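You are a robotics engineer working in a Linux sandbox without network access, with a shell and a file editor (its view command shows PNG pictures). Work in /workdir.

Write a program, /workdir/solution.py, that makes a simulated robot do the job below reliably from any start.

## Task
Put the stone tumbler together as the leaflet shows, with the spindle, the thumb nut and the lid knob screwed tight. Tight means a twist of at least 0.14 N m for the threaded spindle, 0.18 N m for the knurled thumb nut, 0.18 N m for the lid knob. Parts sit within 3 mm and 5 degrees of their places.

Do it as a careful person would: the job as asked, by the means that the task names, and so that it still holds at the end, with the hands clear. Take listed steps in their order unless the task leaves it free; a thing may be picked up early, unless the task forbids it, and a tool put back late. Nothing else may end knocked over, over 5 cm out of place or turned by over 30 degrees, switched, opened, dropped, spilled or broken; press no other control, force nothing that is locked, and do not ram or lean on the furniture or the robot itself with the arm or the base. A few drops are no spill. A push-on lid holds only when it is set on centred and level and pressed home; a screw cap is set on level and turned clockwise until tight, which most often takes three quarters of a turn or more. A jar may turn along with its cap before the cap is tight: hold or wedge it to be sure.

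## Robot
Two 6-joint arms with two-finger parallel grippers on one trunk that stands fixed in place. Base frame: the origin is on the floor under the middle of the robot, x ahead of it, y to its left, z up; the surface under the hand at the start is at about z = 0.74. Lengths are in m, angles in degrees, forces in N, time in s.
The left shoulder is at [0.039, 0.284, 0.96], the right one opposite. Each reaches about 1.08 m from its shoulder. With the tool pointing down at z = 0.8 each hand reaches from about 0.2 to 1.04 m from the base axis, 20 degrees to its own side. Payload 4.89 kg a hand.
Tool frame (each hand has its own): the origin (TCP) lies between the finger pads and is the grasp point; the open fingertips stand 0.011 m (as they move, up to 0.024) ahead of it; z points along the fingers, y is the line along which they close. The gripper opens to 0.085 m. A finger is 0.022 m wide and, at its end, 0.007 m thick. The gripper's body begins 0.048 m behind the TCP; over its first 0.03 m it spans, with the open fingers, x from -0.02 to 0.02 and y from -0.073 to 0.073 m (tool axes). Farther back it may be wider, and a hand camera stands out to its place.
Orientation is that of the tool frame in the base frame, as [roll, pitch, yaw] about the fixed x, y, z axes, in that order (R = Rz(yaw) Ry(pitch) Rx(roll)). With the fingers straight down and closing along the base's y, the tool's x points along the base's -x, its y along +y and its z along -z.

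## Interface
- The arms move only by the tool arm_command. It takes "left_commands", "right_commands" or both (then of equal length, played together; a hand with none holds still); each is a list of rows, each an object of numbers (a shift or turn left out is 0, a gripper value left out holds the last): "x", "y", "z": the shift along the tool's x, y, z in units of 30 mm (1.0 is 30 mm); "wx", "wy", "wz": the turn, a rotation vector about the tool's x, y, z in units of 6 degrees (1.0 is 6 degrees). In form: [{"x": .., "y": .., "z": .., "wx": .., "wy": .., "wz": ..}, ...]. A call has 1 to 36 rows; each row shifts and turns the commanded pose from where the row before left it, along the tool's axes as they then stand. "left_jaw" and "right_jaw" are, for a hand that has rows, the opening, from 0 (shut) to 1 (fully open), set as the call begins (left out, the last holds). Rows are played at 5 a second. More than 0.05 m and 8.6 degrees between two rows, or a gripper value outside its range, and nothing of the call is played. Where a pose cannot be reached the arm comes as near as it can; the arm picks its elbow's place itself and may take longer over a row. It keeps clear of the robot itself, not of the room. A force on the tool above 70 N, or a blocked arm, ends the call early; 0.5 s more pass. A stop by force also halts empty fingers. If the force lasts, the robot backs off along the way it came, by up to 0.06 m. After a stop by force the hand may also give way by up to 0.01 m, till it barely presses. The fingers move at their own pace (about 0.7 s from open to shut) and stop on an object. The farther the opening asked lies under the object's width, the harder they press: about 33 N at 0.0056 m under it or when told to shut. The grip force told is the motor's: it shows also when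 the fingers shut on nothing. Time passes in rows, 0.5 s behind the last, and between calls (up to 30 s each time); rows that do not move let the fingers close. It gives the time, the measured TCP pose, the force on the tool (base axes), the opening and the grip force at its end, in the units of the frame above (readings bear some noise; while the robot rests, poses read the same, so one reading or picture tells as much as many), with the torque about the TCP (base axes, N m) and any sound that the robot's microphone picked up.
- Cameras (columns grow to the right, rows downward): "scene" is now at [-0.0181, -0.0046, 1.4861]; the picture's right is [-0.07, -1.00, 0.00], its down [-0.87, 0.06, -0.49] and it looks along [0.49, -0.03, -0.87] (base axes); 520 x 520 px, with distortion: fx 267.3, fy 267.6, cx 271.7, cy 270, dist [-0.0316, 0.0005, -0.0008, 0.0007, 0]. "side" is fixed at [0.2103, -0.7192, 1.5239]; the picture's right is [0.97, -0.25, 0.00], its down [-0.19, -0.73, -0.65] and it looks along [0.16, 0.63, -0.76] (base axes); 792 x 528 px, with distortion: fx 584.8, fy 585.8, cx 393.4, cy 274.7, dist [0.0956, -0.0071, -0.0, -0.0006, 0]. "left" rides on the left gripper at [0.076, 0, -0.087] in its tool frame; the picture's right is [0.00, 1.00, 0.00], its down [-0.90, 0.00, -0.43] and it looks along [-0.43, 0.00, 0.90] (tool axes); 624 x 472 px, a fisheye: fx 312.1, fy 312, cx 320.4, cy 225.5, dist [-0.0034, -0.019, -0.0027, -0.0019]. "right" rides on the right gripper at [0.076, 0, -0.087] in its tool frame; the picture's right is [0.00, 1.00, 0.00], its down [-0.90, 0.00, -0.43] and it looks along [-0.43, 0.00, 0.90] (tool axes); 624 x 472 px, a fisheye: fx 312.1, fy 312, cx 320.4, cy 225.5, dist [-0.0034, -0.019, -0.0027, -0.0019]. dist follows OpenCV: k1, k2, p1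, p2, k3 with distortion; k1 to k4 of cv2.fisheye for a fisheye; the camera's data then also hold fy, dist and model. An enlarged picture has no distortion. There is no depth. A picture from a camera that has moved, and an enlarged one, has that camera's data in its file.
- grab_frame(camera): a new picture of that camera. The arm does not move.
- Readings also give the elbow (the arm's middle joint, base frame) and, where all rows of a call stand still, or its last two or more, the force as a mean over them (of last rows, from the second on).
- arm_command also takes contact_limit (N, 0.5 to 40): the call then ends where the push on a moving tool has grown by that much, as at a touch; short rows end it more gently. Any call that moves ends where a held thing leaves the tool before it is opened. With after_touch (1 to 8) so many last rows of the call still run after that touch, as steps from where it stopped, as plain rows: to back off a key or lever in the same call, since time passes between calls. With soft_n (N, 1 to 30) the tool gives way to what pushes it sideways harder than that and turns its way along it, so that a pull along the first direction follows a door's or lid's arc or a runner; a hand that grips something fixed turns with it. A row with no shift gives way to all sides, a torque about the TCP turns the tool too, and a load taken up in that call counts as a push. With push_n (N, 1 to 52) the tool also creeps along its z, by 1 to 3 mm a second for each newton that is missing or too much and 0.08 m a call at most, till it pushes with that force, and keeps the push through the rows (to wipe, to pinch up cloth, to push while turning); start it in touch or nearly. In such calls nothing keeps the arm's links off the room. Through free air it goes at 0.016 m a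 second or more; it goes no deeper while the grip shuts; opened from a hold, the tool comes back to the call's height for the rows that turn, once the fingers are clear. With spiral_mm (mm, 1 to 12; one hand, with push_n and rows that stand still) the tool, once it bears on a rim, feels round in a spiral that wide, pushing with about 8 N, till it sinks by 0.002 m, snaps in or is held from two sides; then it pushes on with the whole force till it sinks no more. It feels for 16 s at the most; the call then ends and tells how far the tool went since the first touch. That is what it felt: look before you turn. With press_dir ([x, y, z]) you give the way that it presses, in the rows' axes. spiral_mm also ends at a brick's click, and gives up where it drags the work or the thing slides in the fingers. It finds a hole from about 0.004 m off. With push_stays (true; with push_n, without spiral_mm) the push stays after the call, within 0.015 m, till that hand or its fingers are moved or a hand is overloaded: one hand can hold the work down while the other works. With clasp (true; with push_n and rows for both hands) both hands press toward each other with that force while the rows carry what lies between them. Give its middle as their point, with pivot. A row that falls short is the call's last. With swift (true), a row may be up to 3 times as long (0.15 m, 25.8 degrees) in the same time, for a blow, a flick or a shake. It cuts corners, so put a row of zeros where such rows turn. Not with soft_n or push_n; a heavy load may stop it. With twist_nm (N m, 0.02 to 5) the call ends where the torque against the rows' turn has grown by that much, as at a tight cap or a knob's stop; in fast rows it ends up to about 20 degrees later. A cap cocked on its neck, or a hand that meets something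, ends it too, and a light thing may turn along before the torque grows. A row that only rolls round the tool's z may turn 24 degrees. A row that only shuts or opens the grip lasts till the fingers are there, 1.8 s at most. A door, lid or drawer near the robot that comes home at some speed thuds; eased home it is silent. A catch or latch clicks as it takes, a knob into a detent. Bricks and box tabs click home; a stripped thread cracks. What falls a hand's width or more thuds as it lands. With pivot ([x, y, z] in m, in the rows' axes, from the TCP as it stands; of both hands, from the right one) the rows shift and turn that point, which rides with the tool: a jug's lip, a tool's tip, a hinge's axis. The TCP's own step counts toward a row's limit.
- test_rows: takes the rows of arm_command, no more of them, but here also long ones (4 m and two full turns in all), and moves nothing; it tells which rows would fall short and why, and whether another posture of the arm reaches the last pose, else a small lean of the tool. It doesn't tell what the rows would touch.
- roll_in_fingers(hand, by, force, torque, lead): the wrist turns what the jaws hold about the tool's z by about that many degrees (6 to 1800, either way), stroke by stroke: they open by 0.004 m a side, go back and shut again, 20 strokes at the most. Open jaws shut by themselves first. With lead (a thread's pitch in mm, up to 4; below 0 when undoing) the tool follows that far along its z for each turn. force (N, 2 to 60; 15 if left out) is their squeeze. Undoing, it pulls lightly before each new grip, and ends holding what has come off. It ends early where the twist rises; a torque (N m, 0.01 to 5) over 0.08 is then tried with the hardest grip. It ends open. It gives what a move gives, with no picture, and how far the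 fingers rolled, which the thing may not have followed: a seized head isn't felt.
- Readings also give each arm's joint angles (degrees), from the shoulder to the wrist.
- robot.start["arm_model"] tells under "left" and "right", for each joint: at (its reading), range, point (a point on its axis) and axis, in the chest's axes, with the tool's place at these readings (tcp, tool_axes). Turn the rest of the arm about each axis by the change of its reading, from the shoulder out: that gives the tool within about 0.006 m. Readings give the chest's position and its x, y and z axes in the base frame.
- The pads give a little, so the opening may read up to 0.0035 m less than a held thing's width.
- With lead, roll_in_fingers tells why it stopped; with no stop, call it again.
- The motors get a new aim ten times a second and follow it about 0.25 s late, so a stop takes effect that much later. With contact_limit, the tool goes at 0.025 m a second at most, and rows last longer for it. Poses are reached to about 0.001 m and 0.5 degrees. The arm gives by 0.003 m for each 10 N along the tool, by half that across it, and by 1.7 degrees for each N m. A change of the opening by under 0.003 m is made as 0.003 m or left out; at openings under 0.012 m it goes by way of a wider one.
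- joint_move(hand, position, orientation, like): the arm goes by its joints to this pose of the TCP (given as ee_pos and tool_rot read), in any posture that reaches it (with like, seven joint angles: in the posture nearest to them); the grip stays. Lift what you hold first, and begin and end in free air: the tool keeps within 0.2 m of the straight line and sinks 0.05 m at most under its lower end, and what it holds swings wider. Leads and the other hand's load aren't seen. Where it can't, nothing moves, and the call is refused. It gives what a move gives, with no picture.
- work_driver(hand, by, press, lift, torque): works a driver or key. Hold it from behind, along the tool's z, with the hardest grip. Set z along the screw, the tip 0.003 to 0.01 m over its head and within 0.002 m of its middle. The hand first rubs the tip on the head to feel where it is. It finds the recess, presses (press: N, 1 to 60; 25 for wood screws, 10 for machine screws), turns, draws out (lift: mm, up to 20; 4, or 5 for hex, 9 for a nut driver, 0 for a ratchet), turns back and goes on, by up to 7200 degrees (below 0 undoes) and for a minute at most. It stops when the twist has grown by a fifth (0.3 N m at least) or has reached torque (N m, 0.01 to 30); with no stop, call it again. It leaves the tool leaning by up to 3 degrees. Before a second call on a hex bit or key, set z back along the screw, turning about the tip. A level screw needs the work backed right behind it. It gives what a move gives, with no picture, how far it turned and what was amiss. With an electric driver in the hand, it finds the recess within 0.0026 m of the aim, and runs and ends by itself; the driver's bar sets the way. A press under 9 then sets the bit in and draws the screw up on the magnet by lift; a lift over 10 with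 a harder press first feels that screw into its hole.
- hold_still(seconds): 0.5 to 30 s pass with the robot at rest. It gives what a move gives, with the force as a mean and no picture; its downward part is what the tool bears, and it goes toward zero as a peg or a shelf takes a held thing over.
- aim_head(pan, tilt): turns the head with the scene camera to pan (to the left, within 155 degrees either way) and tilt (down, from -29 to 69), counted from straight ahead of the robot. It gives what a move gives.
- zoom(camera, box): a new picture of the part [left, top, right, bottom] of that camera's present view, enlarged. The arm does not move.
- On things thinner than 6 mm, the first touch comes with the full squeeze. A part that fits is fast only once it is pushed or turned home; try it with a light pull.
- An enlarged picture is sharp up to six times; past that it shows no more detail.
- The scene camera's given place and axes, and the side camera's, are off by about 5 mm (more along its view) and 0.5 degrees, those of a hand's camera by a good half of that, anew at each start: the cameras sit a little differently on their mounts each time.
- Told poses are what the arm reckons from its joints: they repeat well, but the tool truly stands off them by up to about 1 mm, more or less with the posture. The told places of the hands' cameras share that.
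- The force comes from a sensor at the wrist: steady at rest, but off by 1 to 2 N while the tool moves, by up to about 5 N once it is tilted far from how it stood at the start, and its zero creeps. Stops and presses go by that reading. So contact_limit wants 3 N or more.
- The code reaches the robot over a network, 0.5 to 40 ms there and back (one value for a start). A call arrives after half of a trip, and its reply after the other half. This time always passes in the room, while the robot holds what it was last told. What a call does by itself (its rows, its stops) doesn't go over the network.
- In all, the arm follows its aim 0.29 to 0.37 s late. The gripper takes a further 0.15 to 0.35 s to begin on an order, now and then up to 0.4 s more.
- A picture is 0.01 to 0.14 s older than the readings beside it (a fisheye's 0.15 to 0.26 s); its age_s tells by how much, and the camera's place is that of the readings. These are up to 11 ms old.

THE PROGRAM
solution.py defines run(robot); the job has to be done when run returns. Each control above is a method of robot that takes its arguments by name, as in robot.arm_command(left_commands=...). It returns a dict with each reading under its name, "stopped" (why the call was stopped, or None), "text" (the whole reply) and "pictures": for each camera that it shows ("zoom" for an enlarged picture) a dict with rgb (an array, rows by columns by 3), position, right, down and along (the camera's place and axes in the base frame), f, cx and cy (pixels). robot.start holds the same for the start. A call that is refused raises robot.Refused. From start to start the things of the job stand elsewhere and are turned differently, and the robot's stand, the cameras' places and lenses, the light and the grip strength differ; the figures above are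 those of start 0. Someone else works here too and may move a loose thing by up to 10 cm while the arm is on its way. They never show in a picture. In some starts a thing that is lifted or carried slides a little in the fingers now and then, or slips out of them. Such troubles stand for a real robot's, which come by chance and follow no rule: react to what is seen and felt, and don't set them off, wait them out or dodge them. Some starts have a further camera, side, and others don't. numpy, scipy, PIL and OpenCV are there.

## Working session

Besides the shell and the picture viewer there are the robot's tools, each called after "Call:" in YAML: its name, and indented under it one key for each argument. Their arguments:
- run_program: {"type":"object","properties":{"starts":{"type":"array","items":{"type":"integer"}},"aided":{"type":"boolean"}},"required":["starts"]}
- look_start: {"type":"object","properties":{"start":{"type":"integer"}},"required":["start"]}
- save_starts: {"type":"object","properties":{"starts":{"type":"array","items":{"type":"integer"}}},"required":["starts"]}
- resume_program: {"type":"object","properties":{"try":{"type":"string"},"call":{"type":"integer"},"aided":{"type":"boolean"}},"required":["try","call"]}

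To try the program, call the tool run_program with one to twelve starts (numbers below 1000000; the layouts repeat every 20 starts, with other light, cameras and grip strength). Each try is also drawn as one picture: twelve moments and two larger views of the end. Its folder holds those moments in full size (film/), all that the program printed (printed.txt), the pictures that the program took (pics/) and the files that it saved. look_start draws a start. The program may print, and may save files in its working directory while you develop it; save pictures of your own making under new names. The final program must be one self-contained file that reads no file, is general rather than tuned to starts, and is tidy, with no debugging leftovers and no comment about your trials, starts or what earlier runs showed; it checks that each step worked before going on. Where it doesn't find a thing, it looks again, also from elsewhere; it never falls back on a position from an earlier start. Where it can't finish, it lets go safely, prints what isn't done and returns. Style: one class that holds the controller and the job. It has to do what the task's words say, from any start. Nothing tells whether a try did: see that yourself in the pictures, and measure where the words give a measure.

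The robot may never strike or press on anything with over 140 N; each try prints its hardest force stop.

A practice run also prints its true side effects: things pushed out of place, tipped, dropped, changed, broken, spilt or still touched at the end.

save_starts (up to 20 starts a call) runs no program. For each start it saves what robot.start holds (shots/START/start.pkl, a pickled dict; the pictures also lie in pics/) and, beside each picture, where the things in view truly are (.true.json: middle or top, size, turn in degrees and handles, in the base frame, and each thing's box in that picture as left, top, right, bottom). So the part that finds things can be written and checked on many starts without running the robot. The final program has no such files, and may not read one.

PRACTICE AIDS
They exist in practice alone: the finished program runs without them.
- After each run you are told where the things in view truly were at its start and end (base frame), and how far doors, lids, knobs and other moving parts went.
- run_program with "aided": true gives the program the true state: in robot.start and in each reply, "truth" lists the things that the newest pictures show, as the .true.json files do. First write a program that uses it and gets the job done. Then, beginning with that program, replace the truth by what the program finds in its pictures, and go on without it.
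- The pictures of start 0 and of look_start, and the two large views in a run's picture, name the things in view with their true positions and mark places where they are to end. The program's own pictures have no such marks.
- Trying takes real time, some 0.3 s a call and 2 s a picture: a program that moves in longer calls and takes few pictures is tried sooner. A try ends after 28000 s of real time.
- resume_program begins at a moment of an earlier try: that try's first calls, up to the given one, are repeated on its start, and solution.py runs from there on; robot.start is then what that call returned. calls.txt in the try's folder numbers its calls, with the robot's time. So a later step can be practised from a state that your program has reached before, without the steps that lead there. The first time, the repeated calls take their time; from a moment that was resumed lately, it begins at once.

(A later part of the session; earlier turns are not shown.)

```bash
cd /workdir && ls && ls dev dev/src runs | head -120 && wc -l dev/src/*.py && cat dev/src/a_head.py dev/src/b_motion.py
```

```text
__pycache__
dev
my
pics
runs
shots
solution.py
start0
dev:
build.sh
c1.py
ds.py
e1.py
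e10.py
e11.py
e2.py
e3.py
e4.py
e5.py
e6.py
e7.py
e8.py
e9.py
ed.py
hook.py
kin.py
lg.sh
lib0.py
mont.py
p1.py
src
util.py
vw.py

dev/src:
a_head.py
b_motion.py
c_see.py
d_shape.py
e_find.py
f_plan.py
g_job.py

runs:
002_start0
003_start0
004_start0
005_start0
006_start0
007_start0
008_start0
009_start0
010_start0
011_start0
012_start0
013_start0
014_start0
015_start1
015_start6
016_start0
016_start11
016_start12
016_start14
016_start2
016_start4
016_start5
016_start7
017_start3
018_start1
018_start14
018_start3
018_start4
019_start1
020_start0
020_start2
020_start3
020_start4
020_start5
020_start6
020_start7
020_start8
  146 dev/src/a_head.py
  162 dev/src/b_motion.py
   80 dev/src/c_see.py
   45 dev/src/d_shape.py
  142 dev/src/e_find.py
  132 dev/src/f_plan.py
  238 dev/src/g_job.py
  945 total
"""Puts the stone tumbler together: springs, deck, spindle, bowl, washer, nut, lid and knob.

Lengths are in metres and angles in degrees. A pose is a pair of place and axes. A thing is a
part at a place: its foot, and its heading if it lies on its side.
"""
from itertools import product
from types import SimpleNamespace as Record

import cv2
import numpy as np
from scipy.optimize import least_squares
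from scipy.spatial.transform import Rotation

HANDS = ('left', 'right')
SIDE = {'left': 1, 'right': -1}
OTHER = {'left': 'right', 'right': 'left'}
AHEAD, LEFT, UP = FLAT = np.eye(3)
DOWN = np.diag([-1., 1., -1.])
FULL_JAW = 0.085
HALF_FINGER = 0.011
WRIST = 0.242
ELBOW_ROOM = 0.48
TILTS = (-40, 55)
JAW_PLAY = 0.016
STROKE = 240
STILL = [{'x': 0.}] * 2

TABLE, BOARD, RIM, BASE = 0.740, 0.749, 0.752, 0.800
HALF_BOARD = {'left': (0.155, 0.115), 'right': (0.155, 0.125)}
HALF_BASE = 0.075
BOWL_WALL, BOWL_HELD = 0.0655, 0.0637
PEG_CORNER = np.array([0.038, 0.038, 0.])
BASE_DISC, BASE_PEG, ROD_END = (0.024, 0.002), (0.0056, 0.0092), (0.003, 0.0815)

# Mixes of log colours: as they are; brightness, redness and yellowness; greenness.
COLOURS = np.eye(3)
TONES = np.array([[1 / 3, 1 / 3, 1 / 3], [1, -1, 0], [0, 1, -1]])
GREEN = np.array([[-1., 1., 0.]])


def kind(name, side, rings, width, tip, seat, tint=(0.02, 0.02), lying=None, pitch=0., thread=0., tight=0.):
    """A part.

    rings: its circles as (radius, height over its foot), the widest first; width: where it is
    gripped; tip: the fingertips' height over its foot; seat: its foot's height when in place;
    tint: its redness and yellowness; lying: its outline on its side, as (from, to, half width);
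    pitch, thread: its thread's pitch and travel; tight: the twist in N m that it needs.
    """
    return Record(name=name, side=side, rings=rings, radius=rings[0][0], width=width, tip=tip, seat=seat,
                  crown=max(ring for ring in rings if ring[0] < 0.02),
                  height=max(height for _, height in rings), tint=tint, lying=lying,
                  pitch=pitch, thread=thread, tight=tight)


SPRING = kind('spring', 'left', [(0.0087, 0.0305), (0.006, 0.0305)], 0.0185, 0.014, 0.800,
              lying=[(-0.016, 0.016, 0.0095)])
DECK = kind('deck', 'left', [(0.066, 0.0145), (0.015, 0.029), (0.004, 0.042)], 0.030, 0.0185, 0.822)
SPINDLE = kind('spindle', 'left', [(0.0132, 0.018), ROD_END], 0.0265, 0.0115, 0.853,
               lying=[(-0.009, 0.009, 0.0135), (0.009, 0.073, 0.0037)], pitch=0.00125, thread=0.0075, tight=0.14)
BOWL = kind('bowl', 'right', [(0.0682, 0.0685), (0.0645, 0.0685), (0.0195, 0.0455)], 0.005, 0.049, 0.837,
            tint=(0.57, 0.85))
WASHER = kind('washer', 'right', [(0.015, 0.009), (0.0045, 0.009)], 0.030, 0.002, 0.8828)
NUT = kind('thumb nut', 'right', [(0.0137, 0.012)], 0.027, 0.003, 0.892,
           tint=(0.23, 0.83), pitch=0.00125, thread=0.007, tight=0.18)
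LID = kind('lid', 'right', [(0.069, 0.003), (0.015, 0.016)], 0.030, 0.005, 0.906)
KNOB = kind('lid knob', 'right', [(0.0155, 0.0178)], 0.031, 0.005, 0.922,
            tint=(0.87, 0.05), pitch=0.001, thread=0.003, tight=0.18)
STEPS = [SPRING] * 4 + [DECK, SPINDLE, BOWL, WASHER, NUT, LID, KNOB]
PLAINEST_FIRST = [BOWL, DECK, LID, SPINDLE, KNOB, NUT, WASHER, SPRING]
LEAST_SIGN = {'spring': 0.38, 'spindle': 0.2}
LEAST_LYING = {'spring': 0.58, 'spindle': 0.38}


def unit(vector):
    return vector / np.linalg.norm(vector)


def at_height(point, z):
    return np.array([point[0], point[1], z])


def apart(first, second):
    """The level distance between points."""
    return np.linalg.norm((first - second)[..., :2], axis=-1)


def wrapped(angle, period=360):
    return (angle + period / 2) % period - period / 2


def turned(x=0., y=0., z=0.):
    """The rotation matrix of a rotation vector."""
    return Rotation.from_rotvec([x, y, z], degrees=True).as_matrix()


def facing(yaw=0., lean_x=0., lean_y=0.):
    """Tool axes: fingers down, turned about the vertical, then leant."""
    return turned(lean_x, lean_y) @ turned(z=yaw) @ DOWN


def tilted(yaw, tilt):
    """Tool axes tilted about the line along which the fingers close; above 0 the camera goes up."""
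    return facing(yaw) @ turned(y=tilt)


def angles_of(axes):
    """The inverse of facing."""
    hinge = np.cross(-UP, axes[:, 2])
    size = np.linalg.norm(hinge)
    lean = hinge / max(size, 1e-9) * np.degrees(np.arctan2(size, -axes[2, 2]))
    rest = turned(*lean).T @ axes @ DOWN
    return np.array([np.degrees(np.arctan2(rest[1, 0], rest[0, 0])), lean[0], lean[1]])


def circle(count):
    angle = np.arange(count) * 2 * np.pi / count
    return np.c_[np.cos(angle), np.sin(angle), np.zeros(count)]


def grid(half, cell):
    steps = np.arange(-round(half / cell), round(half / cell) + 1) * cell
    return np.meshgrid(steps, steps)


def spread_over(image, kernel):
    return cv2.filter2D(np.float32(image), -1, np.float32(kernel), borderType=cv2.BORDER_CONSTANT)


def thing_at(part, foot, heading=None):
    return Record(part=part, foot=foot, heading=heading)


def block(centre, top, half=(0., 0.), yaw=0., radius=0.):
    """An upright box with rounded corners; with no sides it is a cylinder."""
    return Record(centre=centre, top=top, half=np.array(half), axes=turned(z=yaw), yaw=yaw, radius=radius)


def outside(box, points):
    """The level distance of points from a block, below 0 inside it."""
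    over = np.abs((points - box.centre) @ box.axes[:, :2]) - box.half
    return np.linalg.norm(np.maximum(over, 0), axis=-1) + np.minimum(over.max(-1), 0) - box.radius


def finger_reach(opening):
    """How far the fingertips stand ahead of the TCP."""
    return np.interp(opening, [0.018, 0.027, 0.04, 0.06, FULL_JAW], [0.0241, 0.0236, 0.0223, 0.0187, 0.011])


class Assembler:
    """The controller of both arms and the job that they do. A step that fails raises RuntimeError."""

    def __init__(self, robot):
        self.robot = robot
        self.now = dict(robot.start)
        self.aim = {hand: self.pose(hand) for hand in HANDS}
        self.lens = robot.start['pictures']
        self.mount, self.shoulder = {}, {}
        for hand in HANDS:
            (place, axes), (eye, eye_axes) = self.pose(hand), self.told_pose(self.lens[hand])
            self.mount[hand] = axes.T @ (eye - place), axes.T @ eye_axes
            self.shoulder[hand] = np.add(self.now['arm_model'][hand]['point'][0], self.now['chest position'])
        self.mount_error = {hand: np.zeros(6) for hand in HANDS}
        self.arm_error = {hand: np.zeros(3) for hand in HANDS}
        self.hand = None
        self.base = None
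        self.boards = {}
        self.loose = []
        self.placed = []
        self.load = None

    # ---------------------------------------------------------------- moving

    def pose(self, hand):
        turn = Rotation.from_euler('xyz', self.now[hand + '_tool_rot'], degrees=True)
        return np.array(self.now[hand + '_ee_pos']), turn.as_matrix()

    def rows(self, hand, way, step, swing):
        """Rows that lead a hand through the poses of way, easing in and out of each."""
        place, axes = self.aim[hand]
        rows = []
        for goal, goal_axes in way:
            start, first, last = place, angles_of(axes), angles_of(goal_axes)
            length = max(np.linalg.norm(goal - start) / step, np.linalg.norm(last - first) / swing)
            count = max(1, int(np.ceil(1.5 * length)))
            for share in np.arange(1, count + 1) / count:
                share = share * share * (3 - 2 * share)
                next_place = start + share * (goal - start)
                next_axes = facing(*(first + share * (last - first)))
                shift = axes.T @ (next_place - place) / 0.03
                turn = Rotation.from_matrix(axes.T @ next_axes).as_rotvec(degrees=True) / 6
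                rows.append(dict(zip(('x', 'y', 'z', 'wx', 'wy', 'wz'), map(float, (*shift, *turn)))))
                place, axes = next_place, next_axes
        return rows

    def play(self, hand, rows, jaw=None, **options):
        """Plays rows on one hand; gives why they were stopped, or None."""
        if jaw is not None:
            options[hand + '_jaw'] = float(np.clip(jaw / FULL_JAW, 0, 1))
        for first in range(0, len(rows), 36):
            self.now.update(self.robot.arm_command(**{hand + '_commands': rows[first:first + 36]}, **options))
            if self.now['stopped']:
                break
        if self.now['stopped'] or 'push_n' in options:
            self.aim[hand] = self.pose(hand)
        if self.load and self.now[self.hand + '_grip_width'] < 0.5 * self.load.part.width:
            name, self.load = self.load.part.name, None
            raise RuntimeError(f'the {name} left the fingers')
        return self.now['stopped']

    def move(self, hand, *way, jaw=None, step=0.04, swing=7., **options):
        """Goes through poses and comes to rest; gives why it did not get there, or None."""
        stopped = self.play(hand, self.rows(hand, way, step, swing) + STILL, jaw, **options)
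        if stopped:
            return stopped
        (goal, goal_axes), (place, axes) = way[-1], self.pose(hand)
        if np.linalg.norm(place - goal) > 0.004 or np.abs(axes - goal_axes).max() > 0.04:
            self.aim[hand] = place, axes
            return 'it fell short'
        self.aim[hand] = (goal + place) / 2, facing(*(angles_of(goal_axes) + angles_of(axes)) / 2)
        return None

    def feel_to(self, hand, place, force=5):
        """Goes slowly to a place or to the first touch; gives how far short of it the hand is."""
        self.move(hand, (place, self.aim[hand][1]), step=0.005, contact_limit=force)
        return np.linalg.norm(self.pose(hand)[0] - place)

    def way_to(self, hand, goal, goal_axes):
        """The poses that lead over the top of everything to a goal."""
        place, axes = self.aim[hand]
        hang = 0.025 if self.load is None else max(0.025, np.linalg.norm(self.load.foot[[0, 2]]))
        clear = self.clear_height() + hang + 0.018
        way = [(at_height(place, clear), axes)] if place[2] < clear - 0.002 else []
        way += [(at_height(goal, clear), goal_axes)] if goal[2] < clear - 0.002 else []
        return way + [(goal, goal_axes)]

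    def travel(self, hand, goal, goal_axes, jaw=None):
        stopped = self.move(hand, *self.way_to(hand, goal, goal_axes), jaw=jaw)
        if stopped:
            raise RuntimeError(f'the {hand} hand did not get through: {stopped}')

    def has_elbow_room(self, hand, place, axes):
        """Whether the arm keeps off its own shoulder, the table top and the table's ends at this pose."""
        wrist = place - axes[:, 2] * WRIST
        outward = (wrist - self.shoulder[hand])[:2]
        return (np.linalg.norm(outward) > 0.285 and axes[:2, 2] @ unit(outward) < 0.6
                and (self.base is None or abs(wrist[1] - self.base.centre[1]) < ELBOW_ROOM))

    def in_reach(self, hand, place, axes):
        if not self.has_elbow_room(hand, place, axes):
            return False
        rows = self.rows(hand, self.way_to(hand, place, axes), 0.3, 45)
        return not any('fall short' in key for key in self.robot.test_rows(**{hand + '_commands': rows}))

    def set_jaw(self, hand, opening):
        self.play(hand, STILL, opening)
        return self.now[hand + '_grip_width']

    def park(self, hand):
        middle = self.base.centre[1] if self.base else 0.
        self.travel(hand, np.array([0.48, middle + SIDE[hand] * 0.38, 1.1]), DOWN, FULL_JAW)

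    def work_with(self, hand):
        """Makes this the working hand and gets the other one out of its way."""
        if hand != self.hand:
            self.park(OTHER[hand])
            self.hand = hand

    # --------------------------------------------------------------- looking

    @staticmethod
    def told_pose(picture):
        return np.array(picture['position']), np.column_stack([picture[key] for key in ('right', 'down', 'along')])

    def look(self, hand, centre, radius, axes=FLAT):
        """An enlarged picture of a disc in space, by a hand's camera."""
        lens, (place, tool), (eye, eye_axes) = self.lens[hand], self.pose(hand), self.mount[hand]
        rays = (centre + radius * circle(16) @ axes.T - place - tool @ eye) @ tool @ eye_axes
        across = np.hypot(rays[:, 0], rays[:, 1])
        pixels = rays[:, :2] * (lens['f'] * np.arctan2(across, rays[:, 2]) / across)[:, None]
        pixels += [lens['cx'], lens['cy']]
        size = np.array(lens['rgb'].shape[1::-1])
        low = np.clip(pixels.min(0), 0, size - 40)
        high = np.clip(pixels.max(0), low + 40, size)
        told = self.robot.zoom(camera=hand, box=[int(edge) for edge in (*low, *high)])['pictures']['zoom']
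        view = Record(rgb=told['rgb'].astype(np.float32), told=self.told_pose(told),
                      matrix=np.array([[told['f'], 0, told['cx']], [0, told['f'], told['cy']], [0, 0, 1]]))
        return self.corrected(view, self.mount_error[hand])

    def look_down(self, centre, radius, distance):
        """Takes the working hand's camera over a disc, as straight over it as shows it all."""
        eye = centre + UP * distance - AHEAD * max(0., radius - 0.3 * distance)
        for lean in (0, 10, 20, 30):
            axes = facing(lean_y=lean)
            place = eye - axes @ self.mount[self.hand][0]
            if self.in_reach(self.hand, place, axes):
                break
        else:
            return None
        self.travel(self.hand, place, axes, FULL_JAW)
        return self.look(self.hand, centre, radius)

    @staticmethod
    def corrected(view, error):
        """The view with its camera's pose put right by an error in mm and degrees."""
        place, axes = view.told
        view.place, view.axes = place + axes @ error[:3] / 1000, axes @ turned(*error[3:])
        return view
```

```bash
cd /workdir && cat dev/src/f_plan.py dev/src/g_job.py
```

```text
    # -------------------------------------------------------------- planning

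    def floor_at(self, point):
        return BOARD if any(outside(board, point) < 0 for board in self.boards.values()) else TABLE

    def grounded(self, part, point, heading=None):
        return thing_at(part, at_height(point, self.floor_at(point)), heading)

    @staticmethod
    def blocks_of(things):
        blocks = []
        for thing in things:
            if thing.heading is None:
                blocks += [block(thing.foot, thing.foot[2] + height + 0.002, radius=radius + 0.001)
                           for radius, height in thing.part.rings]
                continue
            for start, end, half in thing.part.lying:
                blocks.append(block(thing.foot + turned(z=thing.heading) @ AHEAD * (start + end) / 2,
                                    thing.foot[2] + thing.part.lying[0][2] + half,
                                    ((end - start) / 2, half), thing.heading))
        return blocks

    def top_of(self, things):
        return max([RIM] + [box.top for box in self.blocks_of(things)])

    def obstacles(self, but=None):
        """Everything on the table as blocks: things, the base, the boards' rims and the leaflet's stand."""
        blocks = self.blocks_of([thing for thing in self.placed + self.loose if thing is not but])
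        blocks.append(block(self.base.centre, BASE + 0.011, self.base.half, self.base.yaw))
        for board in self.boards.values():
            for normal, sign in product(np.eye(2), (-1, 1)):
                middle = board.centre + board.axes[:, :2] @ (sign * normal * (board.half - 0.0025))
                blocks.append(block(middle, RIM, np.where(normal, 0.0025, board.half), board.yaw))
        far_edge = max(board.centre[0] + board.half[0] for board in self.boards.values())
        for step in range(6):
            middle = np.array([far_edge + 0.13 + 0.03 * step, self.base.centre[1], 0.])
            blocks.append(block(middle, TABLE + 0.045 * (step + 1), (0.1, 0.3)))
        return blocks

    @staticmethod
    def hand_points(opening):
        """Points on the outside of the gripper, its camera and the wrist, in the tool's axes."""
        reach, half = finger_reach(opening), opening / 2
        levels = np.array([[HALF_FINGER, half + 0.007, reach], [HALF_FINGER, half + 0.012, reach - 0.035],
                           [0.0175, half + 0.033, -0.03], [0.02, 0.07, -0.048], [0.038, 0.07, -0.08],
                           [0.04, 0.04, -0.13], [0.06, 0.06, -0.27]])
        levels = np.concatenate([np.linspace(*pair, 4) for pair in zip(levels, levels[1:])])
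        body = levels[:, None] * [(x, y, 1) for x, y in product((-1, 0, 1), (-1, -0.5, 0, 0.5, 1))]
        camera = list(product((0.055, 0.075, 0.095), (-0.022, 0, 0.022), (-0.075, -0.105)))
        return np.concatenate([body.reshape(-1, 3), camera])

    def room_for(self, place, axes, opening, blocks):
        """How far the hand keeps from all blocks at a pose; below 0 if it cannot be there."""
        if not self.has_elbow_room(self.hand, place, axes):
            return -1.
        points = place + self.hand_points(opening) @ axes.T
        return min(np.maximum(outside(box, points), points[:, 2] - box.top).min() for box in blocks)

    @staticmethod
    def grips(thing):
        """The ways to take hold of a thing, each with its cost and what is done with the thing next."""
        part, lying = thing.part, thing.heading is not None
        if lying:
            ends = [thing.heading] + [thing.heading + 180] * (part is SPRING)
            ways = [(end, end + 180 * (tilt < 0), tilt, 'stand') for end in ends for tilt in TILTS]
            ways += [(thing.heading, thing.heading + turn, tilt, 'shift')
                     for turn in (0, 180) for tilt in (0, -15, 15, -28, 28)]
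        else:
            ways = [(None, yaw, tilt, 'shift' if tilt else 'fit')
                    for yaw in range(-120, 121, 10) for tilt in (0, -12, 12, -20, 20, -28, 28)]
        for (end, yaw, tilt, purpose), wall in product(ways, (-1, 1) if part is BOWL else (0,)):
            axes, slant = tilted(yaw, tilt), np.radians(tilt)
            tip = thing.foot + UP * HALF_FINGER * abs(np.sin(slant))
            if lying:
                along = part.lying[0][0] + HALF_FINGER * np.cos(slant) + 0.0025
                tip += UP * 0.002 + turned(z=end) @ AHEAD * along
            else:
                tip += UP * part.tip + axes[:, 1] * wall * BOWL_WALL
                tip -= turned(z=yaw) @ AHEAD * np.clip(0.0003 * tilt, -0.006, 0.006)
            cost = 2e-5 * abs(wrapped(yaw)) + (0.008 + 1e-4 * abs(tilt)) * (purpose == 'shift')
            yield Record(place=tip - axes[:, 2] * finger_reach(part.width), axes=axes, yaw=yaw, tilt=tilt,
                         end=end, purpose=purpose, cost=cost)

    def best_of(self, options, what):
        """The roomiest and cheapest of options that the arm reaches."""
        options = sorted((option for option in options if option.room > 0),
                         key=lambda option: option.cost - min(option.room, 0.012))
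        for option in options[:40]:
            if self.in_reach(self.hand, option.place, option.axes):
                return option
        raise RuntimeError(f'there is no room to {what}')

    def choose_grip(self, thing):
        blocks, grips = self.obstacles(but=thing), list(self.grips(thing))
        for grip in grips:
            grip.room = self.room_for(grip.place, grip.axes, thing.part.width + JAW_PLAY, blocks)
        return self.best_of(grips, f'grip the {thing.part.name}')

    def slope_of(self, thing):
        """By how much a lying thing's thin end hangs down."""
        if thing.part is not SPINDLE:
            return 0.
        (_, _, head), (_, length, rod) = SPINDLE.lying
        end = thing.foot + turned(z=thing.heading) @ AHEAD * length
        return np.degrees(np.arcsin((thing.foot[2] + head - self.floor_at(end) - rod) / length))

    def choose_release(self):
        """A free place on the board for the load, where it comes to stand or lie well for the next grip."""
        load, board, blocks = self.load, self.boards[self.hand], self.obstacles()
        part, grip, options = load.part, load.grip, []
        opening = part.width + JAW_PLAY
        foot, tilt, yaws = load.foot, grip.tilt, range(-150, 151, 30)
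        if grip.purpose == 'stand':
            foot = load.end
            tilt = np.clip(tilt - np.sign(tilt) * (90 + load.slope), *TILTS)
        for x, y, yaw in product(np.arange(-0.12, 0.1, 0.03), np.arange(-0.06, 0.07, 0.03), yaws):
            spot, axes = at_height(board.centre + board.axes @ [x, y, 0], BOARD), tilted(yaw, tilt)
            room = min(outside(box, spot) for box in blocks) - part.radius - 0.015
            if room < 0 or apart(spot, self.shoulder[self.hand]) < 0.31:
                continue
            place = spot - axes @ foot
            room = min(room, self.room_for(place, axes, opening, blocks))
            if grip.purpose == 'shift' and grip.end is not None and room > 0:
                laid = thing_at(part, spot, grip.end + yaw - grip.yaw)
                end = spot + turned(z=laid.heading) @ AHEAD * part.lying[-1][1]
                room = min(room, min(outside(box, end) for box in blocks) - 0.005,
                           max(self.room_for(after.place, after.axes, opening, blocks) - after.cost
                               for after in self.grips(laid) if after.purpose == 'stand'))
            cost = 0.01 * apart(place, self.aim[self.hand][0]) + 2e-5 * abs(yaw - wrapped(grip.yaw))
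            options.append(Record(place=place, axes=axes, room=room, cost=cost))
        return self.best_of(options, f'put the {part.name} down')

    # -------------------------------------------------------------- handling

    def take(self, thing, grip):
        hand, part = self.hand, thing.part
        tip = grip.place[2] + grip.axes[2, 2] * finger_reach(part.width)
        over = grip.place + UP * (self.top_of(self.loose) + 0.02 - tip)
        self.travel(hand, over, grip.axes, part.width + JAW_PLAY)
        if self.feel_to(hand, grip.place) > 0.003:
            raise RuntimeError(f'the fingers met something on their way to the {part.name}')
        if abs(self.set_jaw(hand, 0) - part.width) > 0.004:
            raise RuntimeError(f'the fingers did not close on the {part.name}')
        place, axes = self.pose(hand)
        foot = axes.T @ (thing.foot - place)
        foot[1] = np.sign(foot[1]) * BOWL_HELD * (part is BOWL)
        self.load = Record(part=part, grip=grip, foot=foot)
        if grip.purpose == 'stand':
            start, _, half = part.lying[0]
            self.load.end = foot + axes.T @ (UP * half + turned(z=grip.end) @ AHEAD * start)
            self.load.slope = self.slope_of(thing)
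        self.loose = [other for other in self.loose if other is not thing]

    def let_go(self):
        """Opens the fingers and lifts them clear."""
        hand, part, self.load = self.hand, self.load.part, None
        self.set_jaw(hand, part.width + JAW_PLAY)
        place, axes = self.aim[hand]
        self.move(hand, (place + UP * (part.height - part.tip + 0.015), axes), step=0.015)

    def put_down(self):
        release = self.choose_release()
        self.travel(self.hand, release.place + UP * 0.025, release.axes)
        self.feel_to(self.hand, release.place - UP * 0.005, force=4)
        self.let_go()

    def fetch(self, part):
        """Ends with the part upright in an upright hand, having stood it up or shifted it as needed."""
        for _ in range(8):
            thing = self.find(part)
            grip = self.choose_grip(thing)
            self.take(thing, grip)
            if grip.purpose == 'fit':
                return
            self.put_down()
        raise RuntimeError(f'the {part.name} would not stand within reach')

    # ------------------------------------------------------------ assembling

    def clear_height(self):
        return max(BASE + 0.011, self.top_of(self.placed + self.loose))

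    def sight(self, part):
        """Where the load's foot belongs, as seen from straight over the peg, stud or rod that takes it."""
        foot, ring, mix, stub = self.base.centre, BASE_DISC, GREEN, None
        if part is SPRING:
            foot, ring = foot + turned(z=self.base.yaw + 90 * len(self.placed)) @ PEG_CORNER, BASE_PEG
        elif part is not DECK:
            foot, ring, mix = self.placed[-1].foot, self.placed[-1].part.crown, COLOURS
            stub = (DECK, DECK.rings[-1]) if part is SPINDLE else (SPINDLE, ROD_END)
        place = foot - DOWN @ self.mount[self.hand][0] + AHEAD * 0.012 * (part is DECK)
        self.travel(self.hand, at_height(place, self.clear_height() + self.load.foot[2] + 0.02), DOWN)
        view = self.look(self.hand, foot + UP * ring[1], ring[0] + 0.012)
        foot, share = self.fit_rings(view, [ring], foot, 0.006, mix=mix)
        self.robot.say('sight', part.name, foot, round(share, 2))
        if share < 0.45:
            raise RuntimeError(f'the place for the {part.name} was not where it had been')
        if stub:
            closer, share = self.fit_rings(view, [stub[1]], at_height(foot, stub[0].seat), 0.0015)
            self.robot.say('  stub', closer, round(share, 2))
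            foot = closer if share > 0.6 and apart(closer, foot) < 0.002 else foot
        return at_height(foot, part.seat)

    def see_load(self):
        """Looks how the load sits in the fingers."""
        load, (place, axes) = self.load, self.pose(self.hand)
        part, foot = load.part, place + axes @ load.foot
        view = self.look(self.hand, foot + UP * part.rings[0][1], part.radius + 0.015)
        foot, share = self.fit_rings(view, part.rings, foot, 0.006)
        self.robot.say('load', part.name, 'expected', load.foot, 'seen', axes.T @ (foot - place), round(share, 2))
        self.robot.held(part, place, axes)

    def deck_yaw(self):
        """Shows the deck's underside to the other hand's camera; gives its pegs' yaw less the hand's."""
        hand, other, side = self.hand, OTHER[self.hand], SIDE[self.hand]
        middle = np.array([max(self.base.centre[0], 0.45), self.base.centre[1], 0.])
        self.travel(hand, middle + [0., side * 0.2, 0.92], facing(lean_x=-side * 30))
        self.travel(other, middle + [0., side * 0.03, 0.9], tilted(side * 90, -55), FULL_JAW)
        place, axes = self.pose(hand)
        foot, axes = place + axes @ self.load.foot, axes @ DOWN
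        view = self.look(other, foot, 0.085, axes)
        self.park(other)
        sheet = self.sheet(view, foot + axes[:, 2] * 0.003, 0.075, 0.0005, axes, TONES)
        brightness = np.ascontiguousarray(sheet.image[..., 0])
        brush = cv2.getStructuringElement(cv2.MORPH_ELLIPSE, (41, 41))
        pegs = cv2.GaussianBlur(np.minimum(cv2.morphologyEx(brightness, cv2.MORPH_TOPHAT, brush), 0.5), (0, 0), 6)
        best = 0., 0.
        for yaw in np.arange(-45, 45, 0.25):
            cells = [np.rint(150 + turned(z=yaw + 90 * quarter) @ PEG_CORNER / 0.0005).astype(int)
                     for quarter in range(4)]
            score = sum(pegs[y - 16:y + 17, x - 16:x + 17] for x, y, _ in cells).max() / 4
            best = max(best, (score, yaw))
        self.robot.say('deck yaw', best)
        self.robot.held(DECK, *self.pose(hand))
        if best[0] < 0.12:
            raise RuntimeError("the deck's pegs were not seen")
        return best[1]

    def lower(self, goal, slack):
        """Lowers the load to a goal, feeling round for the way in if it is held up; gives whether it got there."""
        hand = self.hand
        for _ in range(3):
            self.feel_to(hand, at_height(self.aim[hand][0], goal[2] - 0.003))
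            height = self.pose(hand)[0][2]
            self.robot.say('short by', round(height - goal[2], 4))
            if height < goal[2] + slack:
                return True
            self.play(hand, STILL, push_n=8, spiral_mm=3)
            if self.pose(hand)[0][2] > height - 0.0035:
                break
        return self.pose(hand)[0][2] < goal[2] + slack

    def deck_is_keyed(self):
        """Tries with a light twist whether the deck's pegs are in the springs."""
        place, axes = self.aim[self.hand]
        self.move(self.hand, (place + UP * 0.002, axes))
        self.roll(5, 0.5, twist_nm=0.06)
        keyed = bool(self.now['stopped'])
        self.move(self.hand, (place, axes))
        return keyed

    def insert(self, part):
        """Sets the load onto its peg, stud or rod; gives where its foot belongs."""
        hand = self.hand
        yaw = STROKE / 2 * bool(part.pitch)
        if part is DECK:
            corners = np.array([complex(*spring.foot[:2]) for spring in self.placed])
            springs_yaw = np.angle(-np.sum((corners - corners.mean()) ** 4), deg=True) / 4
            yaw = wrapped(springs_yaw - self.deck_yaw(), 90)
        for _ in range(2):
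            seat, axes = self.sight(part), facing(yaw)
            entry = max(BASE + 0.011, self.top_of(self.placed)) + 0.008
            self.travel(hand, at_height(seat, entry) - axes @ self.load.foot, axes)
            self.see_load()
            if self.lower(seat - axes @ self.load.foot, part.thread + 0.0025):
                if part is not DECK or self.deck_is_keyed():
                    return seat
        raise RuntimeError(f'the {part.name} would not go into its place')

    def roll(self, angle, step, pitch=0., **options):
        """Turns the working hand clockwise about its own axis, following a thread; gives how far it went."""
        count = int(np.ceil(abs(angle) / step))
        row = {'wz': angle / count / 6, 'z': pitch * angle / count / 360 / 0.03}
        before = angles_of(self.pose(self.hand)[1])[0]
        self.play(self.hand, [row] * count + STILL, **options)
        self.aim[self.hand] = self.pose(self.hand)
        return before - angles_of(self.pose(self.hand)[1])[0]

    def regrip(self, part, place):
        """Lets go of a threaded part, winds the wrist back and takes hold again."""
        hand, load, self.load = self.hand, self.load, None
        self.set_jaw(hand, part.width + 0.012)
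        self.move(hand, (place + UP * 0.001, facing(angles_of(self.aim[hand][1])[0])))
        self.roll(angles_of(self.aim[hand][1])[0] - STROKE / 2, 24)
        self.move(hand, (place, facing(STROKE / 2)))
        self.load = load
        self.set_jaw(hand, 0)

    def tighten(self, part):
        """Turns on in small steps, as far as the wrist goes; gives the greatest twist felt."""
        twist = 0.
        for _ in range(25):
            if twist > part.tight + 0.09 or angles_of(self.aim[self.hand][1])[0] < -STROKE / 2:
                break
            self.roll(4, 2)
            twist = max(twist, self.now[self.hand + '_moment'][2])
        return twist

    def screw(self, part, seat):
        """Runs the load down its thread stroke by stroke and tightens it."""
        home = seat + UP * (part.tip + finger_reach(part.width))
        total, twists = self.roll(STROKE, 20, push_n=4, twist_nm=0.1), []
        while total < 360 * (part.thread / part.pitch + 6) and len(twists) < 6:
            left = max(0., part.thread - part.pitch * total / 360)
            self.regrip(part, home + UP * left * (part is SPINDLE))
            total += self.roll(STROKE, 8, part.pitch, twist_nm=0.08)
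            if self.now['stopped']:
                twists.append(self.tighten(part))
                self.robot.say('total', round(total), 'twists', twists)
                if twists[-1] > part.tight + (0.09 if len(twists) < 3 else 0.04):
                    return
        self.let_go()
        raise RuntimeError(f'the {part.name} did not come tight')

    def check(self, part, seat):
        """Looks whether a part stands in its place, and gives it as it stands."""
        radius, height = part.crown
        view = self.look_down(seat + UP * height, radius + 0.012, 0.15)
        foot, share = self.fit_rings(view, [part.crown], seat, 0.004, lift=0.01)
        self.robot.say('check', part.name, (foot - seat) * 1000, round(share, 2))
        if share < 0.45 or apart(foot, seat) > 0.003 or foot[2] > seat[2] + 0.008:
            raise RuntimeError(f'the {part.name} is not in its place')
        return thing_at(part, at_height(foot, part.seat))

    def install(self, part):
        self.fetch(part)
        seat = self.insert(part)
        if part.pitch:
            self.screw(part, seat)
        self.let_go()
        self.placed.append(self.check(part, seat))

    def prepare(self):
        self.work_with('left')
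        self.base = self.find_base()
        for hand in HANDS:
            self.work_with(hand)
            if not self.calibrate():
                raise RuntimeError('the base was not seen clearly')
            self.boards[hand] = self.find_board()

    def run(self):
        self.prepare()
        for part in STEPS[len(self.placed):]:
            for _ in range(3):
                try:
                    self.install(part)
                    break
                except RuntimeError as trouble:
                    self.robot.say('TROUBLE', trouble)
                    print('TROUBLE', trouble)
                    if self.load:
                        try:
                            self.put_down()
                        except RuntimeError as more:
                            print('MORE', more)
            else:
                break
        for hand in HANDS:
            self.park(hand)
```

```bash
cd /workdir && cat dev/src/c_see.py dev/src/d_shape.py dev/src/e_find.py
```

```text
    @staticmethod
    def sample(view, points, mix=COLOURS):
        """Log colours at points in space, mixed into channels, and which points are in the picture."""
        pixels = (points - view.place) @ view.axes @ view.matrix.T
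        pixels = (pixels[..., :2] / np.maximum(pixels[..., 2:], 1e-6)).astype(np.float32)
        rgb = cv2.remap(view.rgb, pixels[..., 0], pixels[..., 1], cv2.INTER_LINEAR,
                        borderMode=cv2.BORDER_REPLICATE)
        inside = np.all((pixels > 1) & (pixels < np.array(view.rgb.shape[1::-1]) - 2), axis=-1)
        return np.log(rgb + 20) @ np.float32(mix).T, inside

    def sheet(self, view, centre, half, cell, axes=FLAT, mix=COLOURS):
        """The view redrawn on a plane, with columns along the plane's x and rows along its y."""
        x, y = grid(half, cell)
        points = centre + x[..., None] * axes[:, 0] + y[..., None] * axes[:, 1]
        image, inside = self.sample(view, points, mix)
        return Record(image=image, inside=inside, points=points, cell=cell, off=np.hypot(x, y))

    @staticmethod
    def ring_map(sheet, radius):
        """How much of a circle of this radius is drawn round each cell, from -1 to 1."""
        gy, gx = np.gradient(cv2.GaussianBlur(sheet.image, (0, 0), 1.0).reshape(sheet.image.shape), axis=(0, 1))
        weight = sheet.inside / ((gx * gx + gy * gy).sum(-1) + 0.02 ** 2)
        x, y = grid(radius + 4 * sheet.cell, sheet.cell)
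        band = np.exp(-0.5 * ((np.hypot(x, y) - radius) / sheet.cell) ** 2)
        band, twice = band / band.sum(), 2 * np.arctan2(y, x)
        return (spread_over((gx * gx - gy * gy).sum(-1) * weight, band * np.cos(twice))
                + spread_over((2 * gx * gy).sum(-1) * weight, band * np.sin(twice)))

    def trace(self, view, centre, axes, radius, reach, mix=COLOURS):
        """Rays, in the camera's axes, through the strongest edge within reach of a circle."""
        spokes = circle(90) @ axes.T
        offsets = np.linspace(-1.5 * reach, 1.5 * reach, 61)
        strip, inside = self.sample(view, centre + spokes[:, None] * (radius + offsets)[:, None], mix)
        pixel = np.linalg.norm(centre - view.place) / view.matrix[0, 0]
        blur = max(1.0, 1.2 * pixel / (offsets[1] - offsets[0]))
        strip = cv2.GaussianBlur(strip, (0, 0), blur, sigmaY=0.6).reshape(strip.shape)
        slope = np.linalg.norm(np.gradient(strip, axis=1), axis=-1) * blur
        best = np.argmax(slope * np.exp(-0.5 * (offsets / reach) ** 2), axis=1)
        clear = inside.all(axis=1) & (slope[np.arange(90), best] > 0.012)
        points = centre + spokes * (radius + offsets[best])[:, None]
        return (points[clear] - view.place) @ view.axes

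    @staticmethod
    def gaps(view, rays, centre, axes, radius):
        """By how many mm each ray passes outside a circle."""
        rays = rays @ view.axes.T
        hits = view.place + rays * ((centre - view.place) @ axes[:, 2] / (rays @ axes[:, 2]))[:, None]
        return (np.linalg.norm(hits - centre, axis=1) - radius) * 1000

    def fit_rings(self, view, rings, foot, search, axes=FLAT, mix=COLOURS, lift=1e-4):
        """Finds a round thing by its circles, given as (radius, height over its foot).

        It is sought within search of foot; lift is how far it may well be off along its axis.
        Gives its foot and the share of the circles that showed there.
        """
        cell = max(0.0003, max(radius for radius, _ in rings) / 90, search / 110)
        score = 0
        for radius, height in rings:
            sheet = self.sheet(view, foot + axes[:, 2] * height, search + radius + 5 * cell, cell, axes, mix)
            middle, count = len(sheet.off) // 2, int(search / cell)
            part = (slice(middle - count, middle + count + 1),) * 2
            score = score + self.ring_map(sheet, radius)[part]
        peak = np.argmax(np.where(sheet.off[part] <= search, score, -9))
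        start = sheet.points[part].reshape(-1, 3)[peak] - axes[:, 2] * height
        shift = np.zeros(3)
        for reach in (0.0008 + 2 * cell, 0.0008):
            centres = [start + axes @ (shift / 1000 + UP * height) for _, height in rings]
            rays = [self.trace(view, centre, axes, radius, reach, mix)
                    for centre, (radius, _) in zip(centres, rings)]

            def misses(shift):
                return np.concatenate([self.gaps(view, traced, start + axes @ (shift / 1000 + UP * height),
                                                 axes, radius) for traced, (radius, height) in zip(rays, rings)])

            def cost(shift):
                return np.r_[misses(shift), shift * [0.01, 0.01, 0.0002 / lift]]

            shift = least_squares(cost, shift, loss='cauchy', f_scale=0.25).x
        return start + axes @ shift / 1000, np.sum(np.abs(misses(shift)) < 0.35) / (90 * len(rings))

    @staticmethod
    def likeness(sheet, tint):
        """How like this tint each cell of a sheet of tones is, from 0 to 1."""
        smooth = cv2.GaussianBlur(sheet.image, (0, 0), 0.001 / sheet.cell)
        spread = 0.13 + 0.15 * np.hypot(*tint)
        return np.exp(-0.5 * ((smooth[..., 1:] - tint) ** 2).sum(-1) / spread ** 2) * sheet.inside

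    def metal(self, sheet):
        """Where a sheet of tones shows the fine grey glints of coils, threads and knurls."""
        brightness = np.ascontiguousarray(sheet.image[..., 0])
        brush = cv2.getStructuringElement(cv2.MORPH_ELLIPSE, (int(0.005 / sheet.cell) | 1,) * 2)
        span = (cv2.morphologyEx(brightness, cv2.MORPH_CLOSE, brush)
                - cv2.morphologyEx(brightness, cv2.MORPH_OPEN, brush))
        return np.clip((span - 0.04) / 0.25, 0, 1) * self.likeness(sheet, SPRING.tint)

    @staticmethod
    def shape_map(sheet, image, outline, headings, band):
        """How much more of image is just inside an outline than round it, and at which heading."""
        size = max(np.hypot(max(-start, end), half) for start, end, half in outline)
        x, y = grid(size + 1.5 * band, sheet.cell)
        best, best_heading = np.full(image.shape, -1.), np.zeros(image.shape)
        for heading in headings:
            cos, sin = turned(z=heading)[:2, 0]
            along, across = x * cos + y * sin, np.abs(y * cos - x * sin)
            beyond = [np.maximum(np.maximum(start - along, along - end), across - half)
                      for start, end, half in outline]
            covered = [np.clip(0.5 - gap / sheet.cell, 0, 1) for gap in beyond]
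            score = 1.
            for gap, share in zip(beyond, covered):
                inner, outer = share * (gap > -2 * band), (1 - np.max(covered, axis=0)) * (gap < band)
                contrast = spread_over(image, inner / inner.sum() - outer / outer.sum())
                score = score * np.maximum(contrast, 0) ** (1 / len(outline))
            best_heading[score > best] = heading
            best = np.maximum(best, score)
        return best, best_heading

    def fit_shape(self, sheet, image, outline, headings, band, search):
        """Finds an outline within search of a sheet's middle; gives its place, heading and score."""
        step = headings[1] - headings[0]
        for _ in range(2):
            score, heading = self.shape_map(sheet, image, outline, headings, band)
            peak = np.unravel_index(np.argmax(np.where(sheet.off <= search, score, -9)), score.shape)
            headings = heading[peak] + np.linspace(-step, step, 11)
        return sheet.points[peak], heading[peak], score[peak]

    # --------------------------------------------------------------- finding

    def fit_board(self, view, side, centre):
        """The board of one side as a block, if the view shows it."""
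        sheet = self.sheet(view, at_height(centre, RIM), 0.28, 0.0015, mix=TONES)
        length, width = HALF_BOARD[side]
        place, yaw, score = self.fit_shape(sheet, sheet.image[..., 1:].sum(-1), [(-length, length, width)],
                                           np.arange(-20, 21, 2.5), 0.005, 0.13)
        return block(place, BOARD, (length, width), yaw) if score > 0.08 else None

    def fit_base(self, view, centre, search):
        """The tumbler's base as a block, if the view shows it."""
        sheet = self.sheet(view, at_height(centre, BASE), search + 0.13, 0.0015, mix=GREEN)
        place, yaw, score = self.fit_shape(sheet, sheet.image[..., 0], [(-HALF_BASE, HALF_BASE, HALF_BASE)],
                                           np.arange(-45, 45, 5), 0.012, search)
        return block(place, BASE, (HALF_BASE, HALF_BASE), yaw) if score > 0.05 else None

    def signs_of(self, part, view, centre, among_springs):
        """A sheet over the table, and for each cell how much it looks like the part, and its heading."""
        def level(height):
            return self.sheet(view, centre + UP * height, 0.23, 0.001, mix=TONES)

        if part is SPINDLE and among_springs:
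            sheet = level(0.011)
            return sheet, *self.shape_map(sheet, self.metal(sheet), part.lying, range(0, 360, 5), 0.005)
        x, y = grid(max(part.radius, 0.016), 0.001)
        disc = np.hypot(x, y) <= part.radius + 0.001
        if part.lying:
            sheet = level(0.014)
            return sheet, spread_over(self.metal(sheet), disc / disc.sum()), None
        edges = np.mean([self.ring_map(level(height), radius) for radius, height in part.rings[:2]], axis=0)
        sheet = level(part.rings[0][1])
        return sheet, np.sqrt(np.maximum(edges, 0) * np.maximum(
            spread_over(self.likeness(sheet, part.tint), disc / disc.sum()), 0)), None

    def find_base(self):
        """Looks for the base from high up until it shows."""
        guesses = [np.array([x, y, BASE]) for x, y in ((0.5, 0.), (0.65, 0.), (0.5, 0.2), (0.5, -0.2))]
        for guess in ([self.base.centre] if self.base else []) + guesses:
            view = self.look_down(guess, 0.24, 0.4)
            rough = view and self.fit_base(view, guess, 0.17)
            view = rough and self.look_down(rough.centre, 0.13, 0.36)
            base = view and self.fit_base(view, rough.centre, 0.03)
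            if base:
                return base
        raise RuntimeError('the base was not found')

    def calibrate(self):
        """Fits the working hand's camera mount and the base's place to three views of the bare base."""
        hand, base, traces = self.hand, self.base, []

        def circles(centre, yaw):
            pegs = [centre + turned(z=yaw + 90 * quarter) @ PEG_CORNER for quarter in range(4)]
            return [(centre, *BASE_DISC)] + [(peg, *BASE_PEG) for peg in pegs]

        for yaw, height, ahead in ((0, 0.98, 0.05), (-90, 0.88, 0.02), (90, 0.88, 0.02)):
            self.travel(hand, at_height(base.centre, height) + turned(z=yaw) @ AHEAD * ahead, facing(yaw), FULL_JAW)
            view = self.look(hand, base.centre, 0.085)
            centre, _ = self.fit_rings(view, [BASE_DISC], base.centre, 0.015, mix=GREEN)
            for index, (foot, radius, rise) in enumerate(circles(centre, base.yaw)):
                foot, _ = self.fit_rings(view, [(radius, rise)], foot, 0.005, mix=GREEN)
                traces.append((view, index, self.trace(view, foot + UP * rise, FLAT, radius, 0.001, GREEN)))

        def misses(guess):
            model = circles(base.centre + np.r_[guess[6:8], 0] / 1000, base.yaw + guess[8])
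            return np.concatenate([self.gaps(self.corrected(view, guess[:6]), rays,
                                             model[index][0] + UP * model[index][2], FLAT, model[index][1])
                                   for view, index, rays in traces])

        fit = least_squares(lambda guess: np.r_[misses(guess), guess[:6] * np.repeat([0.2, 1.5], 3)],
                            np.zeros(9), loss='cauchy', f_scale=0.3).x
        if np.sum(np.abs(misses(fit)) < 0.4) < 45 * len(traces):
            return False
        self.mount_error[hand] = fit[:6]
        self.base = block(base.centre + np.r_[fit[6:8], 0] / 1000, BASE, base.half, base.yaw + fit[8])
        return True

    def survey(self, centre, parts, everywhere):
        """Looks over the table round centre and notes which of the parts stand where."""
        view = self.look_down(centre, 0.24, 0.45)
        if view is None:
            return []
        board = self.boards[self.hand]
        self.loose = [thing for thing in self.loose if thing.part not in parts]
        found = []
        for part in [part for part in PLAINEST_FIRST if part in parts]:
            sheet, score, heading = self.signs_of(part, view, centre, len(self.placed) < 4)
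            along = (sheet.points - board.centre) @ board.axes[:, 0]
            score = score * (outside(self.base, sheet.points) > 0.005) * (along < board.half[0] + 0.02)
            if not everywhere:
                score = score * (outside(board, sheet.points) < 0.06)
            for _ in range(parts.count(part)):
                for box in self.blocks_of(self.loose + found):
                    score = score * (outside(box, sheet.points) > 0.01 if box.radius < 0.03 else 1)
                peak = np.unravel_index(np.argmax(score), score.shape)
                if score[peak] > LEAST_SIGN.get(part.name, 0.55):
                    found.append(self.grounded(part, sheet.points[peak], None if heading is None else heading[peak]))
        self.loose += found
        return found

    def inspect(self, guess):
        """Looks straight down on a thing and gives it as it stands or lies, if it is there."""
        part = guess.part
        radius = 0.085 if part is SPINDLE else part.radius + 0.03
        view = self.look_down(guess.foot + UP * min(part.height, 0.02), radius, 0.25 if radius > 0.06 else 0.2)
        if view is None:
            return None
        if part.lying:
            sheet = self.sheet(view, guess.foot + UP * part.lying[0][2], radius + 0.01, 0.0005, mix=TONES)
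            place, heading, score = self.fit_shape(sheet, self.metal(sheet), part.lying,
                                                   np.arange(0, 360, 6), 0.004, 0.015)
            if score > LEAST_LYING[part.name]:
                return self.grounded(part, place, heading)
        foot, share = self.fit_rings(view, part.rings, guess.foot, 0.014)
        return self.grounded(part, foot) if share > 0.55 else None

    def find_board(self):
        """Finds the board on the working hand's side."""
        for ahead, aside in ((0., 0.24), (0.1, 0.3), (-0.1, 0.2)):
            centre = at_height(self.base.centre, BOARD) + [ahead, SIDE[self.hand] * aside, 0.]
            view = self.look_down(centre, 0.27, 0.5)
            board = view and self.fit_board(view, self.hand, centre)
            if board:
                return board
        raise RuntimeError(f'the {self.hand} board was not found')

    def find(self, part):
        """Looks for a part on its own board first, and then all over the table."""
        to_come = STEPS[len(self.placed):]
        homes = [(part.side, 0., 0.), (part.side, 0., 0.15), (part.side, -0.06, -0.2),
                 (OTHER[part.side], -0.03, -0.05), (OTHER[part.side], 0., 0.15)]
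        for attempt, (hand, ahead, aside) in enumerate(homes):
            self.work_with(hand)
            centre = at_height(self.boards[hand].centre, BOARD) + [ahead, SIDE[hand] * aside, 0.]
            parts = [other for other in to_come if other.side == hand] if attempt == 0 else [part]
            for guess in self.survey(centre, parts, attempt > 0):
                thing = self.inspect(guess) if guess.part is part else None
                if thing:
                    self.loose = [other for other in self.loose if other is not guess] + [thing]
                    return thing
        raise RuntimeError(f'the {part.name} was not found')
```

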